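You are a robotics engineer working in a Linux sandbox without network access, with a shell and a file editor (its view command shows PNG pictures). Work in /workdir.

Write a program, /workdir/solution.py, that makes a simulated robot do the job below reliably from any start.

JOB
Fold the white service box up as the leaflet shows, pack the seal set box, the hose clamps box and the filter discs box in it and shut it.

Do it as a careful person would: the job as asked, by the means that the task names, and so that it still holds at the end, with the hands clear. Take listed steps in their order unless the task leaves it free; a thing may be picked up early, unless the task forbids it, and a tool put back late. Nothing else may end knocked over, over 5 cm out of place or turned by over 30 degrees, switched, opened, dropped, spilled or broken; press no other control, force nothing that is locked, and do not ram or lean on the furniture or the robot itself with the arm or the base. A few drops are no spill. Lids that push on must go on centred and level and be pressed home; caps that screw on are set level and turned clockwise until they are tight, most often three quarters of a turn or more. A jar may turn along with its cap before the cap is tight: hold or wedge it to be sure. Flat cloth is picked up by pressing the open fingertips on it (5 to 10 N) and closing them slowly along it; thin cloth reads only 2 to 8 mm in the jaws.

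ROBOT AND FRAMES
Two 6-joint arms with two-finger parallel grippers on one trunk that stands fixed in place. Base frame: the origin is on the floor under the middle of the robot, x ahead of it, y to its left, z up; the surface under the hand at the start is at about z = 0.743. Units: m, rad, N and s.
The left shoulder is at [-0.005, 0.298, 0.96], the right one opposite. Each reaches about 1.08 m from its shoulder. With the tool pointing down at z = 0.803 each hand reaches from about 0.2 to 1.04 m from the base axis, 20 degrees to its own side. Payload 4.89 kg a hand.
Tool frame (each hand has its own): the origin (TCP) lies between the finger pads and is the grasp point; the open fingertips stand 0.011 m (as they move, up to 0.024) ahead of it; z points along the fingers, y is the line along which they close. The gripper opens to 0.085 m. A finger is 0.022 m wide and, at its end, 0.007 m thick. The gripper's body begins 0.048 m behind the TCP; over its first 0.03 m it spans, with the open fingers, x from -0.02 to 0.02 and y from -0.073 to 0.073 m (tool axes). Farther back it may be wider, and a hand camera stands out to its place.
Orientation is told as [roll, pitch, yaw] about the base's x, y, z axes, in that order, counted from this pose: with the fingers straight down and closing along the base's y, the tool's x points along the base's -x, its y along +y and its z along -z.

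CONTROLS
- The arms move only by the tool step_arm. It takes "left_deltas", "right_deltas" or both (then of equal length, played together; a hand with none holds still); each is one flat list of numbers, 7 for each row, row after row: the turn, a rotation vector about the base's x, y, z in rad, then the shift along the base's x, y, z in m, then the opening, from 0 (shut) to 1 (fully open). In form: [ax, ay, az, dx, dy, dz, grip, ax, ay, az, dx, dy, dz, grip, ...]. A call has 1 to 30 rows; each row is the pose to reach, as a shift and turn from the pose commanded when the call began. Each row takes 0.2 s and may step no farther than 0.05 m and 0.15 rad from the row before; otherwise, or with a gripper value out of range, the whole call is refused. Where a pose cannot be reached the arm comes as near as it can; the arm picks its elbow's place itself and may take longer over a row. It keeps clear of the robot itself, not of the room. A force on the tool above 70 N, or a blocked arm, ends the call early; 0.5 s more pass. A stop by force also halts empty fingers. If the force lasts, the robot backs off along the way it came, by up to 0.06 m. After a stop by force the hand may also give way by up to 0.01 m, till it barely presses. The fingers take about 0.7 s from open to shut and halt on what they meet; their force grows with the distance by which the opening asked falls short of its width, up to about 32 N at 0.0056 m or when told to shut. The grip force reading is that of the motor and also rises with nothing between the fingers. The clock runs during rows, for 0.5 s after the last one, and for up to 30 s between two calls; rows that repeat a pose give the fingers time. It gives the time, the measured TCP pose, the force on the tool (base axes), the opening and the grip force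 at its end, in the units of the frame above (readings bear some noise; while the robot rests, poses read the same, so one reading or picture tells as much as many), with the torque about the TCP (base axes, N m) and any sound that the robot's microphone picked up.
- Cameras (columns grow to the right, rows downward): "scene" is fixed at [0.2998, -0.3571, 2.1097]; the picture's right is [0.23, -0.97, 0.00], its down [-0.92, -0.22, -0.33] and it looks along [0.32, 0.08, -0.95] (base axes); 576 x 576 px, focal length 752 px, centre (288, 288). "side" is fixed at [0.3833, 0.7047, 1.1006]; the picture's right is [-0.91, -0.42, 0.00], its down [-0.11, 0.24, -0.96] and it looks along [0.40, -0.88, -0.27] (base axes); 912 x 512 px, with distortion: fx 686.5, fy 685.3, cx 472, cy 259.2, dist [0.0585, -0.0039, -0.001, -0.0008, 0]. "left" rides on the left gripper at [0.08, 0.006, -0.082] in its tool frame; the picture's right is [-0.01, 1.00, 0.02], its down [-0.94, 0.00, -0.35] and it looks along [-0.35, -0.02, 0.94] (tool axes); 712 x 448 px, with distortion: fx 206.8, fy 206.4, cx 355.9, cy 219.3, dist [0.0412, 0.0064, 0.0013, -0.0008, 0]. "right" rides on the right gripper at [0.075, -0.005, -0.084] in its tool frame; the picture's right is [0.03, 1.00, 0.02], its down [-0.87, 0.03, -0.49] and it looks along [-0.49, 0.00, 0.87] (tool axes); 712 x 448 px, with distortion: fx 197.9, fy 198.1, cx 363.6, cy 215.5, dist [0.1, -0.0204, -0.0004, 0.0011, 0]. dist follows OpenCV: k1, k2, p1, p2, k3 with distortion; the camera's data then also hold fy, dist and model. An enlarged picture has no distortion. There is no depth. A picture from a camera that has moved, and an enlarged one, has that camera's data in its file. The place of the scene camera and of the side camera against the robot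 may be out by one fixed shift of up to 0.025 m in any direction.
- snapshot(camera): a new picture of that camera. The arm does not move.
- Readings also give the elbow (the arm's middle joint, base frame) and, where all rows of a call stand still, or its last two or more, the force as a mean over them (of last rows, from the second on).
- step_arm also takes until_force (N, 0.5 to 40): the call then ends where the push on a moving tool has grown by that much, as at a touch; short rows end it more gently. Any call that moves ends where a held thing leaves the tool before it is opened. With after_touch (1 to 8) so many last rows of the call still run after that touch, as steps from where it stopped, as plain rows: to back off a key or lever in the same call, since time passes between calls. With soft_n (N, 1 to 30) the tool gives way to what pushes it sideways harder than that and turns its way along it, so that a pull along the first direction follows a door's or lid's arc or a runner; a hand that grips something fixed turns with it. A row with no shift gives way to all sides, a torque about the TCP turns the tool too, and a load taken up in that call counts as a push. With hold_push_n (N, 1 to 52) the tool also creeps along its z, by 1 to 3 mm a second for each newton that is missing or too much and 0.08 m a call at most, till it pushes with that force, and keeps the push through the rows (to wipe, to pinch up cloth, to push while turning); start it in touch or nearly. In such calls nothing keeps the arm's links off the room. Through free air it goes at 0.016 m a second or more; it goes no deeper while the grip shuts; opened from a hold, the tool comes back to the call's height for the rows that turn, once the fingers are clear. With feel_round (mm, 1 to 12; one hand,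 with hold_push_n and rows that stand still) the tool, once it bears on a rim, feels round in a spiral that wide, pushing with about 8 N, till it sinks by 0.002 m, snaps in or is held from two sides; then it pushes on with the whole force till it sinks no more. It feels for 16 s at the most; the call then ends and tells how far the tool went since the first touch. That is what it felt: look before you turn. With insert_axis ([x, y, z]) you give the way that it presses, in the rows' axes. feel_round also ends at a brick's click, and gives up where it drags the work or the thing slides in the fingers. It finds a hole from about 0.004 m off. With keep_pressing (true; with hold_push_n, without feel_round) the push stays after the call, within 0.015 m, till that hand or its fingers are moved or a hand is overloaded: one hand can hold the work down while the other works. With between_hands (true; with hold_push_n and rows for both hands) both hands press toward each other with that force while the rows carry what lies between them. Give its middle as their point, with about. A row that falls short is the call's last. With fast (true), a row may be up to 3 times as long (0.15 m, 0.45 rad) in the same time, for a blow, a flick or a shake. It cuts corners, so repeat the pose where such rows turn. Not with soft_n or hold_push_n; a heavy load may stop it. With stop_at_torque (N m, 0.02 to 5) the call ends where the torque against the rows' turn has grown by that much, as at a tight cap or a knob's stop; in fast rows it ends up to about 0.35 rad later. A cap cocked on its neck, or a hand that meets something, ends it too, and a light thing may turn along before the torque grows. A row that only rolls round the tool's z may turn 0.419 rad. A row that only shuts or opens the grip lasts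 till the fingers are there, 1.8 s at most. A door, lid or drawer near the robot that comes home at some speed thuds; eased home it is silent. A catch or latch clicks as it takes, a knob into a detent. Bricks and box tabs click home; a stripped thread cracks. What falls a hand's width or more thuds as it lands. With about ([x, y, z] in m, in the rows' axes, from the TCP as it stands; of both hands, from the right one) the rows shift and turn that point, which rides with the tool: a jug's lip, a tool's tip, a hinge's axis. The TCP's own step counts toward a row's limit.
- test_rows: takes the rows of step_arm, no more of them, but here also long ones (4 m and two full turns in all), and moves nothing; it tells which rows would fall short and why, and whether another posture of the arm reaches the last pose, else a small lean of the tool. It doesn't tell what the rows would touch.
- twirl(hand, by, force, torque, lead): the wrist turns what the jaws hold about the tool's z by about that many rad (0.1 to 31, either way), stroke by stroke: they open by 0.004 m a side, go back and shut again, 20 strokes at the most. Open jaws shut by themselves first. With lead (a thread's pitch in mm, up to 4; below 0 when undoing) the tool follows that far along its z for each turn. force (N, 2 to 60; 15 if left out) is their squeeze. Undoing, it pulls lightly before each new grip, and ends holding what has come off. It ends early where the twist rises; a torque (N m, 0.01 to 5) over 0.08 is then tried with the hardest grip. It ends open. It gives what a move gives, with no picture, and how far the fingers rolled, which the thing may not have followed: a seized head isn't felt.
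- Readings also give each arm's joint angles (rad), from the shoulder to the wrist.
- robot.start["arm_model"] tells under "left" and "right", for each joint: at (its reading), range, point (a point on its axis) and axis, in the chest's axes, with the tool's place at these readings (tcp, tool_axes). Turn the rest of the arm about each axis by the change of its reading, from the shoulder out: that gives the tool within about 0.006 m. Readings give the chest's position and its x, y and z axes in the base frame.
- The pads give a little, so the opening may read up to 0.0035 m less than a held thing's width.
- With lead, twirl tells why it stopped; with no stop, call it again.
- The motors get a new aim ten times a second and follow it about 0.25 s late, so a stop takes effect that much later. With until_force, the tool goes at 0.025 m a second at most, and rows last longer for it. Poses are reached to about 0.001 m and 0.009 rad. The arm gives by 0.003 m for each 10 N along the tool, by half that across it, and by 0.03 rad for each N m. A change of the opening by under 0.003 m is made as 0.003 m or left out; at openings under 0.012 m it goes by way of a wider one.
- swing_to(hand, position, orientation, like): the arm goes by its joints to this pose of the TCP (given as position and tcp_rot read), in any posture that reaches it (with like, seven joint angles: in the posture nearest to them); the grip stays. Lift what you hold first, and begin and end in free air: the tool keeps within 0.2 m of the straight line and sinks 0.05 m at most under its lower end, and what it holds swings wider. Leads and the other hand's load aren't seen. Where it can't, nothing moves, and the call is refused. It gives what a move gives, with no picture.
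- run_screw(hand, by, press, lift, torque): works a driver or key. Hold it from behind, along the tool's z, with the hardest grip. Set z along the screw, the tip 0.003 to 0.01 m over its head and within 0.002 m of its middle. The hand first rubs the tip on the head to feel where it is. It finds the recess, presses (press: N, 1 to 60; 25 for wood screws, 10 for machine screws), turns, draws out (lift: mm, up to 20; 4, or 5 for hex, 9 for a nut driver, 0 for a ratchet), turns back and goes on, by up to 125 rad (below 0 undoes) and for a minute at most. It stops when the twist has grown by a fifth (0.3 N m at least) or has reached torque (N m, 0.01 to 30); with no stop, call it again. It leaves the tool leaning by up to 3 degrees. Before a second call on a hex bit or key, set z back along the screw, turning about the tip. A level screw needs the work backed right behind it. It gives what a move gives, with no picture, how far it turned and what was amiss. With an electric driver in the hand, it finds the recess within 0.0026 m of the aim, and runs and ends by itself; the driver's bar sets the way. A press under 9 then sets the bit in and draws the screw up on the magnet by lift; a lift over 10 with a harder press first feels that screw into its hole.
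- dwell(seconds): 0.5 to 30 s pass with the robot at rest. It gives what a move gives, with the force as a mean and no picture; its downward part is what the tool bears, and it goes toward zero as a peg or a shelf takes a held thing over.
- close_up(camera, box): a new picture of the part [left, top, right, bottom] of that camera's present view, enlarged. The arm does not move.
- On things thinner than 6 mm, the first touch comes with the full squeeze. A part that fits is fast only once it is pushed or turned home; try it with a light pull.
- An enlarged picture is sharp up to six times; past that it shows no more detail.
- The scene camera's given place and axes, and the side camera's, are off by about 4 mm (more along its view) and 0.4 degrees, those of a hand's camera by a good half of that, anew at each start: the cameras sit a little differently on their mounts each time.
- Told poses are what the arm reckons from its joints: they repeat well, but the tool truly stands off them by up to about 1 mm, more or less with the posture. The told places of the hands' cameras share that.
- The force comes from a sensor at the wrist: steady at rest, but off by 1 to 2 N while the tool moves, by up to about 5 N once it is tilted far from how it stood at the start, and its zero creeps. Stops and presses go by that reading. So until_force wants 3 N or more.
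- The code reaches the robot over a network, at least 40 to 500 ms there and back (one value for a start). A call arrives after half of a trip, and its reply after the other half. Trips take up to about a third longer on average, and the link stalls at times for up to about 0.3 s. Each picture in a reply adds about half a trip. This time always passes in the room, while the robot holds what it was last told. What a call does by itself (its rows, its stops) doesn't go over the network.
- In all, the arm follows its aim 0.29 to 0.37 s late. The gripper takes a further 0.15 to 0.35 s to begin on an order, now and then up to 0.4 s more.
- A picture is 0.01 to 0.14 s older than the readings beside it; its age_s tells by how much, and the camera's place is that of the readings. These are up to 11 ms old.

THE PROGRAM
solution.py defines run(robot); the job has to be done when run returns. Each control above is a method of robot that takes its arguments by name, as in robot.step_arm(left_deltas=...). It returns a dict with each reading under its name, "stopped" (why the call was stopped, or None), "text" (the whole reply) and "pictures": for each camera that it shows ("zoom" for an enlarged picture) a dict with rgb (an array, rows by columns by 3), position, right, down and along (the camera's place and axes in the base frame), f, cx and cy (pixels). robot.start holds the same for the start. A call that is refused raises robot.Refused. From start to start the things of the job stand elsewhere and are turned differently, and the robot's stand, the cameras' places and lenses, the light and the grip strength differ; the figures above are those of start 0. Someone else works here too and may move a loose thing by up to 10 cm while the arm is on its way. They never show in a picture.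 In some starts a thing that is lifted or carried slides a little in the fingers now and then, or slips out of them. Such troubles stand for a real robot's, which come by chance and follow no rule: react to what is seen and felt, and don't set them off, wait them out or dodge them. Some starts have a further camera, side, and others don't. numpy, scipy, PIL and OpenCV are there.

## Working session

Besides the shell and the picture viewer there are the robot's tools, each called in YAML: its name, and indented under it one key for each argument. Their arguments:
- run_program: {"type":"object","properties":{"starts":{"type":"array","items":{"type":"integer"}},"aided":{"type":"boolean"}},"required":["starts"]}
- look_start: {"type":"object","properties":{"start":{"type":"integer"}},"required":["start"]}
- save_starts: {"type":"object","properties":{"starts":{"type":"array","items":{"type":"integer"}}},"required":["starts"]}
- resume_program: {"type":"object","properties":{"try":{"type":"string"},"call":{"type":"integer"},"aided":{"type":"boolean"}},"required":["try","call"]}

Start 0 reads:
clock: 0.0
left_position: [0.5604, -0.0009, 1.0155]
left_tcp_rot: [0.0, 0.0, 0.002]
left_ft_force: [0.0, 0.0, 0.0]
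left_ft_torque: [0.0, 0.0, 0.0]
left_width: 0.0851
left_gripper_force: 0.0
left_joint angles: [0.494, 0.387, 0.0, 1.431, 1.819, 1.571, 0.494]
left_elbow: [0.1981, 0.3379, 1.354]
right_position: [0.492, -0.527, 0.9866]
right_tcp_rot: [-0.002, -0.002, 0.004]
right_ft_force: [0.0, 0.0, 0.0]
right_ft_torque: [0.0, 0.0, 0.0]
right_width: 0.0851
right_gripper_force: 0.0
right_joint angles: [-0.548, -0.086, 0.0, 2.061, 1.977, 1.571, -0.552]
right_elbow: [0.033, -0.3948, 1.3831]
chest position: [0.0001, 0.0001, 0.9601]
chest axes: [[1.0, 0.0004, 0.0], [-0.0004, 1.0, 0.0], [0.0, 0.0, 1.0]]
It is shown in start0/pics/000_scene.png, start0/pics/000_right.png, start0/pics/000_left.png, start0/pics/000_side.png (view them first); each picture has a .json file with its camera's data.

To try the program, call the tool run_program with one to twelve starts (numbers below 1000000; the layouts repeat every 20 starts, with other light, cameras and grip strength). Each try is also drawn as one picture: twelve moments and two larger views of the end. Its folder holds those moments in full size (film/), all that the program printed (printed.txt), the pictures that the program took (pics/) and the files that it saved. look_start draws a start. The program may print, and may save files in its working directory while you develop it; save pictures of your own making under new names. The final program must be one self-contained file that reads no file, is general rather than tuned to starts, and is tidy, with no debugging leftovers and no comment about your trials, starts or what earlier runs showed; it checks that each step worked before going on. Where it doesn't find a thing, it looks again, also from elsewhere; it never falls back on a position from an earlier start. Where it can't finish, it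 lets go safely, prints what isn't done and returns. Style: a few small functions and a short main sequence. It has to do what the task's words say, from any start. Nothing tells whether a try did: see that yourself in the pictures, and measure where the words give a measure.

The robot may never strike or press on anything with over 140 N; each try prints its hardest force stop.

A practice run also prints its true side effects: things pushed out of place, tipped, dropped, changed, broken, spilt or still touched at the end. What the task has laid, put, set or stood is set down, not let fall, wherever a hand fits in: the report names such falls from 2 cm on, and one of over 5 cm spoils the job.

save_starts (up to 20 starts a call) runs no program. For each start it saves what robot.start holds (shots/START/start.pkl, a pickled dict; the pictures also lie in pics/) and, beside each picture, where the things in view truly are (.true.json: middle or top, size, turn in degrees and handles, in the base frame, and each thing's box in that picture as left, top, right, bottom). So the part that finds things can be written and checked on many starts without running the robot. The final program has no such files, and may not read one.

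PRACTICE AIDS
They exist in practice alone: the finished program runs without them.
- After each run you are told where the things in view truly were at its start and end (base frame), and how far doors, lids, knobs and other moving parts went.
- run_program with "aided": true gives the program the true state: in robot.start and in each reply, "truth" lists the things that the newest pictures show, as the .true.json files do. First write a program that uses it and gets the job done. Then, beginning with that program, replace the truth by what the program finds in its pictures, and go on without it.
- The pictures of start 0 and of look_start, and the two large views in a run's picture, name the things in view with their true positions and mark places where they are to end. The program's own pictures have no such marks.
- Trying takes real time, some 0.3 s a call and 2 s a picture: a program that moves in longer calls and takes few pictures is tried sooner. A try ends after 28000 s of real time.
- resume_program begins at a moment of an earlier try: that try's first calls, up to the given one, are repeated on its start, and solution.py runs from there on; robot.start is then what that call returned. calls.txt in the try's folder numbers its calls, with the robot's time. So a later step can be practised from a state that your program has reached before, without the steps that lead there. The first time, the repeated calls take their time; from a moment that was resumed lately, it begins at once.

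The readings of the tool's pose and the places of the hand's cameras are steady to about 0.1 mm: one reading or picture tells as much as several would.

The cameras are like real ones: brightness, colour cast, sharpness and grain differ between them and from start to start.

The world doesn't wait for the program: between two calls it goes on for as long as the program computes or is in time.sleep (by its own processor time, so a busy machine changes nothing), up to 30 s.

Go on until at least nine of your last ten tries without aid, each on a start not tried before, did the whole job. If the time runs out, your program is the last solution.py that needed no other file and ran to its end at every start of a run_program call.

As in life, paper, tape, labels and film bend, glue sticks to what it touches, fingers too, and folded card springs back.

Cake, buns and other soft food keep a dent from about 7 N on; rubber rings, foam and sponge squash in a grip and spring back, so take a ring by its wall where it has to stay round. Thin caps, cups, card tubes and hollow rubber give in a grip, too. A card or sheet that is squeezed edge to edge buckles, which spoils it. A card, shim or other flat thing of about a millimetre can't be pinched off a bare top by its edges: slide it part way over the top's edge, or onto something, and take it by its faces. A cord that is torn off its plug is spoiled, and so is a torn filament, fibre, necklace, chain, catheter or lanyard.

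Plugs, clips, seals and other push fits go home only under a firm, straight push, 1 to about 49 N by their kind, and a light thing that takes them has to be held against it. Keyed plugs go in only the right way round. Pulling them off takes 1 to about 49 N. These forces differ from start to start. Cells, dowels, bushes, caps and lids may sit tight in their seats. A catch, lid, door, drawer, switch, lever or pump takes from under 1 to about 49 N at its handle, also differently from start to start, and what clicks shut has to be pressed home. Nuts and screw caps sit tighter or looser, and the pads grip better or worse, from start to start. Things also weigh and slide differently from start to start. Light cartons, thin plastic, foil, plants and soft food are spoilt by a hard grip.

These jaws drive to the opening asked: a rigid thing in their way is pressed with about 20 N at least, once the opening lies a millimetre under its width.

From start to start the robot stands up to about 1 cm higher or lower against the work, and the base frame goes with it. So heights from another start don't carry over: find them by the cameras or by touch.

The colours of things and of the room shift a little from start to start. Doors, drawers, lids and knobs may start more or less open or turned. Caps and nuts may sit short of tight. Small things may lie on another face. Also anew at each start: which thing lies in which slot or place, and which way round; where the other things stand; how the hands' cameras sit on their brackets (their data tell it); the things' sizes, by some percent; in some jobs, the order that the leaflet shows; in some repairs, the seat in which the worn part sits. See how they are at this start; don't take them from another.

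```bash
cd /workdir && ls -laR . | head -50 && for f in start0/pics/*.json; do echo $f; cat $f; echo; done; nproc; free -g; python3 -c "import cv2, scipy, numpy; print(cv2.__version__, scipy.__version__, numpy.__version__)"; python3 --version
```

```text
.:
total 16
drwxr-xr-x  4 agent agent 4096 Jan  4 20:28 .
drwxr-xr-x 22 root  root  4096 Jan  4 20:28 ..
drwxr-xr-x  2 agent agent 4096 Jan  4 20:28 pics
drwxr-xr-x  3 agent agent 4096 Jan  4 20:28 start0

./pics:
total 8
drwxr-xr-x 2 agent agent 4096 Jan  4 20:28 .
drwxr-xr-x 4 agent agent 4096 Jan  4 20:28 ..

./start0:
total 12
drwxr-xr-x 3 agent agent 4096 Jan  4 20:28 .
drwxr-xr-x 4 agent agent 4096 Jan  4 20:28 ..
drwxr-xr-x 2 agent agent 4096 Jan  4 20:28 pics

./start0/pics:
total 2016
drwxr-xr-x 2 agent agent   4096 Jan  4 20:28 .
drwxr-xr-x 3 agent agent   4096 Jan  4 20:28 ..
-rw-r--r-- 1 agent agent    275 Jan  1  1970 000_left.json
-rw-r--r-- 1 agent agent 467477 Jan  1  1970 000_left.png
-rw-r--r-- 1 agent agent    275 Jan  1  1970 000_right.json
-rw-r--r-- 1 agent agent 367131 Jan  1  1970 000_right.png
-rw-r--r-- 1 agent agent    199 Jan  1  1970 000_scene.json
-rw-r--r-- 1 agent agent 549912 Jan  1  1970 000_scene.png
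-rw-r--r-- 1 agent agent    273 Jan  1  1970 000_side.json
-rw-r--r-- 1 agent agent 644449 Jan  1  1970 000_side.png
start0/pics/000_left.json
{"position": [0.481, 0.0058, 1.097], "right": [0.0049, 0.9998, -0.0205], "down": [0.9353, 0.0026, 0.3538], "along": [0.3538, -0.0209, -0.9351], "f": 206.8, "cx": 355.9, "cy": 219.3, "fy": 206.4, "dist": [0.0412, 0.0064, 0.0013, -0.0008, 0], "model": "radial", "age_s": 0.043}
start0/pics/000_right.json
{"position": [0.4166, -0.5323, 1.0709], "right": [-0.0356, 0.9992, -0.018], "down": [0.8696, 0.0399, 0.4922], "along": [0.4925, 0.0018, -0.8703], "f": 197.9, "cx": 363.6, "cy": 215.5, "fy": 198.1, "dist": [0.1, -0.0204, -0.0004, 0.0011, 0], "model": "radial", "age_s": 0.048}
start0/pics/000_scene.json
{"position": [0.2998, -0.3571, 2.1097], "right": [0.2324, -0.9726, 0.0], "down": [-0.9196, -0.2197, -0.3256], "along": [0.3167, 0.0757, -0.9455], "f": 751.5, "cx": 288.0, "cy": 288.0, "age_s": 0.027}
start0/pics/000_side.json
{"position": [0.3833, 0.7047, 1.1006], "right": [-0.908, -0.419, 0.0], "down": [-0.111, 0.2406, -0.9642], "along": [0.404, -0.8755, -0.265], "f": 686.5, "cx": 472.0, "cy": 259.2, "fy": 685.3, "dist": [0.0585, -0.0039, -0.001, -0.0008, 0], "model": "radial", "age_s": 0.023}
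2
               total        used        free      shared  buff/cache   available
Mem:               3           0           3           0           0           3
Swap:              0           0           0
4.12.0 1.16.1 2.3.5
Python 3.13.15
```

View /workdir/start0/pics/000_scene.png

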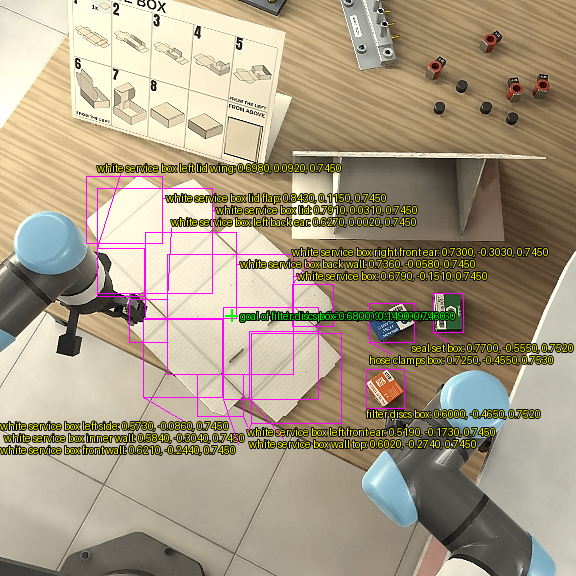

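View /workdir/start0/pics/000_right.png

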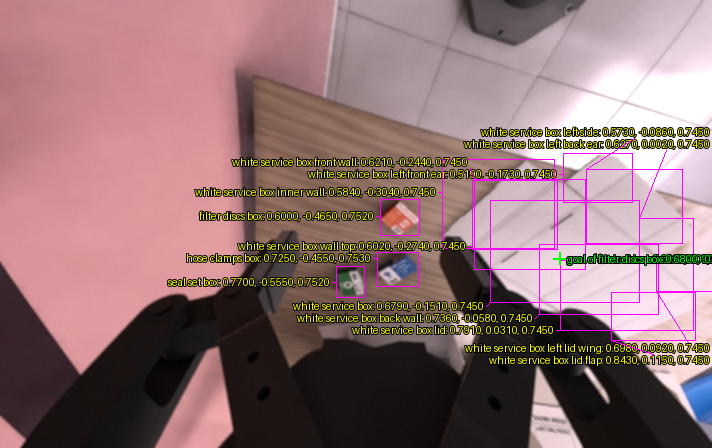

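View /workdir/start0/pics/000_left.png

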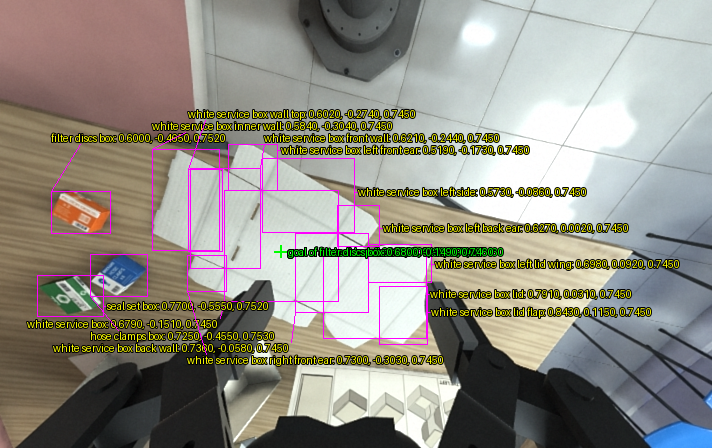

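View /workdir/start0/pics/000_side.png

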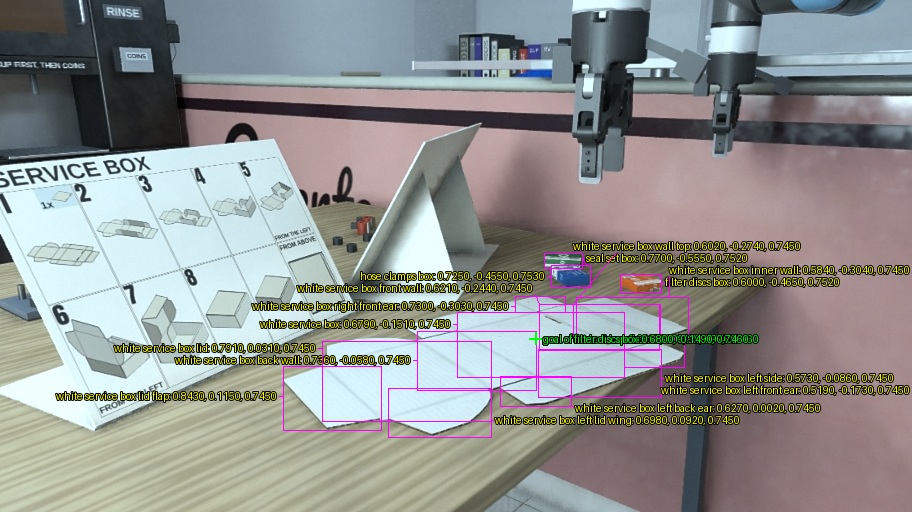

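save_starts:
  starts: [0,1,2,3,4,5,6,7,8,9,10,11,12,13,14,15,16,17,18,19]

```text
shots/0: start.pkl, pics/000_scene.true.json, pics/000_right.true.json, pics/000_left.true.json, pics/000_side.true.json
shots/1: start.pkl, pics/000_scene.true.json, pics/000_right.true.json, pics/000_left.true.json, pics/000_side.true.json
shots/2: start.pkl, pics/000_scene.true.json, pics/000_right.true.json, pics/000_left.true.json, pics/000_side.true.json
shots/3: start.pkl, pics/000_scene.true.json, pics/000_right.true.json, pics/000_left.true.json, pics/000_side.true.json
shots/4: start.pkl, pics/000_scene.true.json, pics/000_right.true.json, pics/000_left.true.json, pics/000_side.true.json
shots/5: start.pkl, pics/000_scene.true.json, pics/000_right.true.json, pics/000_left.true.json, pics/000_side.true.json
shots/6: start.pkl, pics/000_scene.true.json, pics/000_right.true.json, pics/000_left.true.json, pics/000_side.true.json
shots/7: start.pkl, pics/000_scene.true.json, pics/000_right.true.json, pics/000_left.true.json, pics/000_side.true.json
shots/8: start.pkl, pics/000_scene.true.json, pics/000_right.true.json, pics/000_left.true.json, pics/000_side.true.json
shots/9: start.pkl, pics/000_scene.true.json, pics/000_right.true.json, pics/000_left.true.json, pics/000_side.true.json
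shots/10: start.pkl, pics/000_scene.true.json, pics/000_right.true.json, pics/000_left.true.json, pics/000_side.true.json
shots/11: start.pkl, pics/000_scene.true.json, pics/000_right.true.json, pics/000_left.true.json, pics/000_side.true.json
shots/12: start.pkl, pics/000_scene.true.json, pics/000_right.true.json, pics/000_left.true.json, pics/000_side.true.json
shots/13: start.pkl, pics/000_scene.true.json, pics/000_right.true.json, pics/000_left.true.json, pics/000_side.true.json
shots/14: start.pkl, pics/000_scene.true.json, pics/000_right.true.json, pics/000_left.true.json, pics/000_side.true.json
shots/15: start.pkl, pics/000_scene.true.json, pics/000_right.true.json, pics/000_left.true.json, pics/000_side.true.json
shots/16: start.pkl, pics/000_scene.true.json, pics/000_right.true.json, pics/000_left.true.json, pics/000_side.true.json
shots/17: start.pkl, pics/000_scene.true.json, pics/000_right.true.json, pics/000_left.true.json, pics/000_side.true.json
shots/18: start.pkl, pics/000_scene.true.json, pics/000_right.true.json, pics/000_left.true.json, pics/000_side.true.json
shots/19: start.pkl, pics/000_scene.true.json, pics/000_right.true.json, pics/000_left.true.json, pics/000_side.true.json
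```

```bash
cd /workdir && ls -R shots/0 && cat shots/0/pics/000_scene.true.json | python3 -m json.tool --compact; python3 -c "
import pickle
s=pickle.load(open('shots/0/start.pkl','rb'))
for k,v in s.items():
    if k=='pictures':
        for c,p in v.items(): print(c,{a:(b if a!='rgb' else b.shape) for a,b in p.items()})
    else: print(k,':',v)
"
```

```text
shots/0:
pics
start.pkl

shots/0/pics:
000_left.json
000_left.png
000_left.true.json
000_right.json
000_right.png
000_right.true.json
000_scene.json
000_scene.png
000_scene.true.json
000_side.json
000_side.png
000_side.true.json
{"time_s":0.0,"things":[{"name":"white service box","centre":[0.679,-0.151,0.745],"size":[0.183,0.153,0.003],"yaw":-32.0,"tilt":0,"foot_top_z":[0.743,0.746],"box":[167,254,293,374]},{"name":"seal set box","centre":[0.77,-0.555,0.752],"size":[0.071,0.047,0.017],"yaw":-166.0,"tilt":0,"foot_top_z":[0.743,0.761],"box":[433,293,463,332]},{"name":"white service box inside","top":[0.68,-0.149,0.746],"size":[0.156,0.116],"yaw":-32.0},{"name":"hose clamps box","centre":[0.725,-0.455,0.753],"size":[0.071,0.046,0.019],"yaw":131.0,"tilt":0,"foot_top_z":[0.743,0.763],"box":[369,303,414,342]},{"name":"filter discs box","centre":[0.6,-0.465,0.752],"size":[0.052,0.048,0.017],"yaw":48.0,"tilt":0,"foot_top_z":[0.743,0.76],"box":[366,369,404,408]},{"name":"white service box left back ear","centre":[0.627,0.002,0.745],"handles":[[0.65,0.014,0.745]],"moves":"turns","axis":[0.85,-0.53,0.0],"pivot":[0.611,-0.023,0.745],"now":0.0,"shut_open":[90.0,0.0],"box":[129,299,167,342]},{"name":"white service box left side","centre":[0.573,-0.086,0.745],"moves":"turns","axis":[0.53,0.85,0.0],"pivot":[0.601,-0.103,0.745],"now":-0.0,"shut_open":[90.0,0.0],"box":[143,319,222,397]},{"name":"white service box left lid wing","centre":[0.698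,0.092,0.745],"handles":[[0.685,0.119,0.745]],"moves":"turns","axis":[0.53,0.85,0.0],"pivot":[0.717,0.076,0.745],"now":0.0,"shut_open":[90.0,0.0],"box":[97,248,144,296]},{"name":"white service box left front ear","centre":[0.519,-0.173,0.745],"handles":[[0.518,-0.199,0.745]],"moves":"turns","axis":[-0.85,0.53,0.0],"pivot":[0.534,-0.148,0.745],"now":-0.0,"shut_open":[90.0,0.0],"box":[197,374,243,416]},{"name":"white service box back wall","centre":[0.736,-0.058,0.745],"moves":"turns","axis":[0.85,-0.53,0.0],"pivot":[0.719,-0.086,0.745],"now":-0.0,"shut_open":[90.0,0.0],"box":[145,232,236,318]},{"name":"white service box inner wall","centre":[0.584,-0.304,0.745],"handles":[[0.571,-0.325,0.745]],"moves":"turns","axis":[-0.85,0.53,0.0],"pivot":[0.601,-0.277,0.745],"now":-0.0,"shut_open":[90.0,0.0],"box":[251,333,341,423]},{"name":"white service box lid","centre":[0.791,0.031,0.745],"moves":"turns","axis":[0.85,-0.53,0.0],"pivot":[0.753,-0.03,0.745],"now":-0.0,"shut_open":[90.0,0.0],"box":[97,188,212,293]},{"name":"white service box wall top","centre":[0.602,-0.274,0.745],"moves":"turns","axis":[-0.85,0.53,0.0],"pivot":[0.604,-0.271,0.745],"now":-0.0,"shut_open":[90.0,0.0],"box":[249,331,318,399]},{"name":"white service box front wall","centre":[0.621,-0.244,0.745],"moves":"turns","axis":[-0.85,0.53,0.0],"pivot":[0.638,-0.216,0.745],"now":-0.0,"shut_open":[90.0,0.0],"box":[223,307,318,399]},{"name":"white service box right front ear","centre":[0.73,-0.303,0.745],"handles":[[0.715,-0.32,0.745]],"moves":"turns","axis":[-0.85,0.53,0.0],"pivot":[0.746,-0.279,0.745],"now":-0.0,"shut_open":[90.0,0.0],"box":[292,284,333,326]},{"name":"white service box lid flap","centre":[0.843,0.115,0.745],"handles":[[0.854,0.133,0.745]],"moves":"turns","axis":[0.85,-0.53,0.0],"pivot":[0.828,0.091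,0.745],"now":-0.0,"shut_open":[90.0,0.0],"box":[86,176,162,243]}]}
stopped : None
text : clock: 0.0
left_position: [0.5604, -0.0009, 1.0155]
left_tcp_rot: [0.0, 0.0, 0.002]
left_ft_force: [0.0, 0.0, 0.0]
left_ft_torque: [0.0, 0.0, 0.0]
left_width: 0.0851
left_gripper_force: 0.0
left_joint angles: [0.494, 0.387, 0.0, 1.431, 1.819, 1.571, 0.494]
left_elbow: [0.1981, 0.3379, 1.354]
right_position: [0.492, -0.527, 0.9866]
right_tcp_rot: [-0.002, -0.002, 0.004]
right_ft_force: [0.0, 0.0, 0.0]
right_ft_torque: [0.0, 0.0, 0.0]
right_width: 0.0851
right_gripper_force: 0.0
right_joint angles: [-0.548, -0.086, 0.0, 2.061, 1.977, 1.571, -0.552]
right_elbow: [0.033, -0.3948, 1.3831]
chest position: [0.0001, 0.0001, 0.9601]
chest axes: [[1.0, 0.0004, 0.0], [-0.0004, 1.0, 0.0], [0.0, 0.0, 1.0]]
clock : 0.0
left_position : [0.5604, -0.0009, 1.0155]
left_tcp_rot : [0.0, 0.0, 0.002]
left_ft_force : [0.0, 0.0, 0.0]
left_ft_torque : [0.0, 0.0, 0.0]
left_width : 0.0851
left_gripper_force : 0.0
left_joint angles : [0.494, 0.387, 0.0, 1.431, 1.819, 1.571, 0.494]
left_elbow : [0.1981, 0.3379, 1.354]
right_position : [0.492, -0.527, 0.9866]
right_tcp_rot : [-0.002, -0.002, 0.004]
right_ft_force : [0.0, 0.0, 0.0]
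right_ft_torque : [0.0, 0.0, 0.0]
right_width : 0.0851
right_gripper_force : 0.0
right_joint angles : [-0.548, -0.086, 0.0, 2.061, 1.977, 1.571, -0.552]
right_elbow : [0.033, -0.3948, 1.3831]
chest position : [0.0001, 0.0001, 0.9601]
chest axes : [[1.0, 0.0004, 0.0], [-0.0004, 1.0, 0.0], [0.0, 0.0, 1.0]]
scene {'position': array([ 0.2998, -0.3571,  2.1097]), 'right': array([ 0.2324, -0.9726,  0.    ]), 'down': array([-0.9196, -0.2197, -0.3256]), 'along': array([ 0.3167,  0.0757, -0.9455]), 'f': 751.5, 'cx': 288.0, 'cy': 288.0, 'age_s': 0.027, 'rgb': (576, 576, 3)}
right {'position': array([ 0.4166, -0.5323,  1.0709]), 'right': array([-0.0356,  0.9992, -0.018 ]), 'down': array([0.8696, 0.0399, 0.4922]), 'along': array([ 0.4925,  0.0018, -0.8703]), 'f': 197.9, 'cx': 363.6, 'cy': 215.5, 'fy': 198.1, 'dist': array([ 0.1   , -0.0204, -0.0004,  0.0011,  0.    ]), 'model': 'radial', 'age_s': 0.048, 'rgb': (448, 712, 3)}
left {'position': array([0.481 , 0.0058, 1.097 ]), 'right': array([ 0.0049,  0.9998, -0.0205]), 'down': array([0.9353, 0.0026, 0.3538]), 'along': array([ 0.3538, -0.0209, -0.9351]), 'f': 206.8, 'cx': 355.9, 'cy': 219.3, 'fy': 206.4, 'dist': array([ 0.0412,  0.0064,  0.0013, -0.0008,  0.    ]), 'model': 'radial', 'age_s': 0.043, 'rgb': (448, 712, 3)}
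side {'position': array([0.3833, 0.7047, 1.1006]), 'right': array([-0.908, -0.419,  0.   ]), 'down': array([-0.111 ,  0.2406, -0.9642]), 'along': array([ 0.404 , -0.8755, -0.265 ]), 'f': 686.5, 'cx': 472.0, 'cy': 259.2, 'fy': 685.3, 'dist': array([ 0.0585, -0.0039, -0.001 , -0.0008,  0.    ]), 'model': 'radial', 'age_s': 0.023, 'rgb': (512, 912, 3)}
arm_model : {'left': {'at': [0.4934, 0.38711, 0.0, 1.43152, 1.81846, 1.57062, 0.4941], 'range': [[-2.96706, 2.96706], [-1.65806, 1.95477], [0.0, 0.0], [0.03491, 2.86234], [-1.15192, 4.76475], [-2.96706, 2.96706], [-3.05433, 3.05433]], 'point': [[0.06, 0.42, 0.0], [-0.0054, 0.2985, 0.0], [-0.0054, 0.2985, 0.0], [0.198, 0.3378, 0.3935], [0.5327, 0.1579, 0.2974], [0.4726, 0.046, 0.2974], [0.5606, -0.0014, 0.1973]], 'axis': [[0.0, 0.0, -1.0], [0.4736, 0.8807, 0.0], [0.0, 0.0, 0.0], [0.4736, 0.8807, 0.0], [-0.4736, -0.8807, 0.0], [0.8807, -0.4736, -0.0003], [0.0003, 0.0, 1.0]], 'slides': [False, False, False, False, False, False, False], 'tcp': [0.5606, -0.0014, 0.0553], 'tool_axes': [[-1.0, -0.0007, 0.0003], [-0.0007, 1.0, 0.0], [-0.0003, 0.0, -1.0]]}, 'right': {'at': [-0.54873, -0.085, 0.0, 2.06176, 1.97816, 1.57132, -0.55117], 'range': [[-2.96706, 2.96706], [-1.65806, 1.95477], [0.0, 0.0], [0.03491, 2.86234], [-1.15192, 4.76475], [-2.96706, 2.96706], [-3.05433, 3.05433]], 'point': [[0.06, -0.42, 0.0], [0.132, -0.3023, 0.0], [0.132, -0.3023, 0.0], [0.0328, -0.3952, 0.4235], [0.3401, -0.583, 0.2687], [0.4064, -0.4747, 0.2687], [0.4918, -0.527, 0.1688]], 'axis': [[0.0, 0.0, 1.0], [0.5216, 0.8532, 0.0], [0.0, 0.0, 0.0], [0.5216, 0.8532, 0.0], [-0.5216, -0.8532, 0.0], [-0.8532, 0.5216, -0.0014], [0.001, -0.0011, -1.0]], 'slides': [False, False, False, False, False, False, False], 'tcp': [0.4919, -0.5271, 0.0268], 'tool_axes': [[-1.0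, -0.0025, -0.001], [-0.0025, 1.0, -0.0012], [0.001, -0.0011, -1.0]]}}
```

```bash
cd /workdir && mkdir -p my && python3 -c "
import pickle, numpy as np, cv2
for g in range(4):
    ims=[]
    for i in range(g*6,min(20,g*6+6)):
        s=pickle.load(open(f'shots/{i}/start.pkl','rb'))
        im=s['pictures']['scene']['rgb'].copy()
        cv2.putText(im,str(i),(10,560),0,1,(255,0,0),2)
        ims.append(im)
        print(i,list(s['pictures'].keys()),im.shape)
    while len(ims)<6: ims.append(np.zeros_like(ims[0]))
    ims=[cv2.resize(i,(576,576)) for i in ims]
    cv2.imwrite(f'my/scenes{g}.png',np.vstack([np.hstack(ims[:3]),np.hstack(ims[3:])])[:,:,::-1])
"
```

```text
0 ['scene', 'right', 'left', 'side'] (576, 576, 3)
1 ['scene', 'right', 'left', 'side'] (576, 576, 3)
2 ['scene', 'right', 'left', 'side'] (576, 576, 3)
3 ['scene', 'right', 'left', 'side'] (576, 576, 3)
4 ['scene', 'right', 'left', 'side'] (576, 576, 3)
5 ['scene', 'right', 'left', 'side'] (576, 576, 3)
6 ['scene', 'right', 'left', 'side'] (576, 576, 3)
7 ['scene', 'right', 'left', 'side'] (576, 576, 3)
8 ['scene', 'right', 'left', 'side'] (576, 576, 3)
9 ['scene', 'right', 'left', 'side'] (576, 576, 3)
10 ['scene', 'right', 'left', 'side'] (576, 576, 3)
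11 ['scene', 'right', 'left', 'side'] (576, 576, 3)
12 ['scene', 'right', 'left', 'side'] (576, 576, 3)
13 ['scene', 'right', 'left', 'side'] (576, 576, 3)
14 ['scene', 'right', 'left', 'side'] (576, 576, 3)
15 ['scene', 'right', 'left', 'side'] (576, 576, 3)
16 ['scene', 'right', 'left', 'side'] (576, 576, 3)
17 ['scene', 'right', 'left', 'side'] (576, 576, 3)
18 ['scene', 'right', 'left', 'side'] (576, 576, 3)
19 ['scene', 'right', 'left', 'side'] (576, 576, 3)
```

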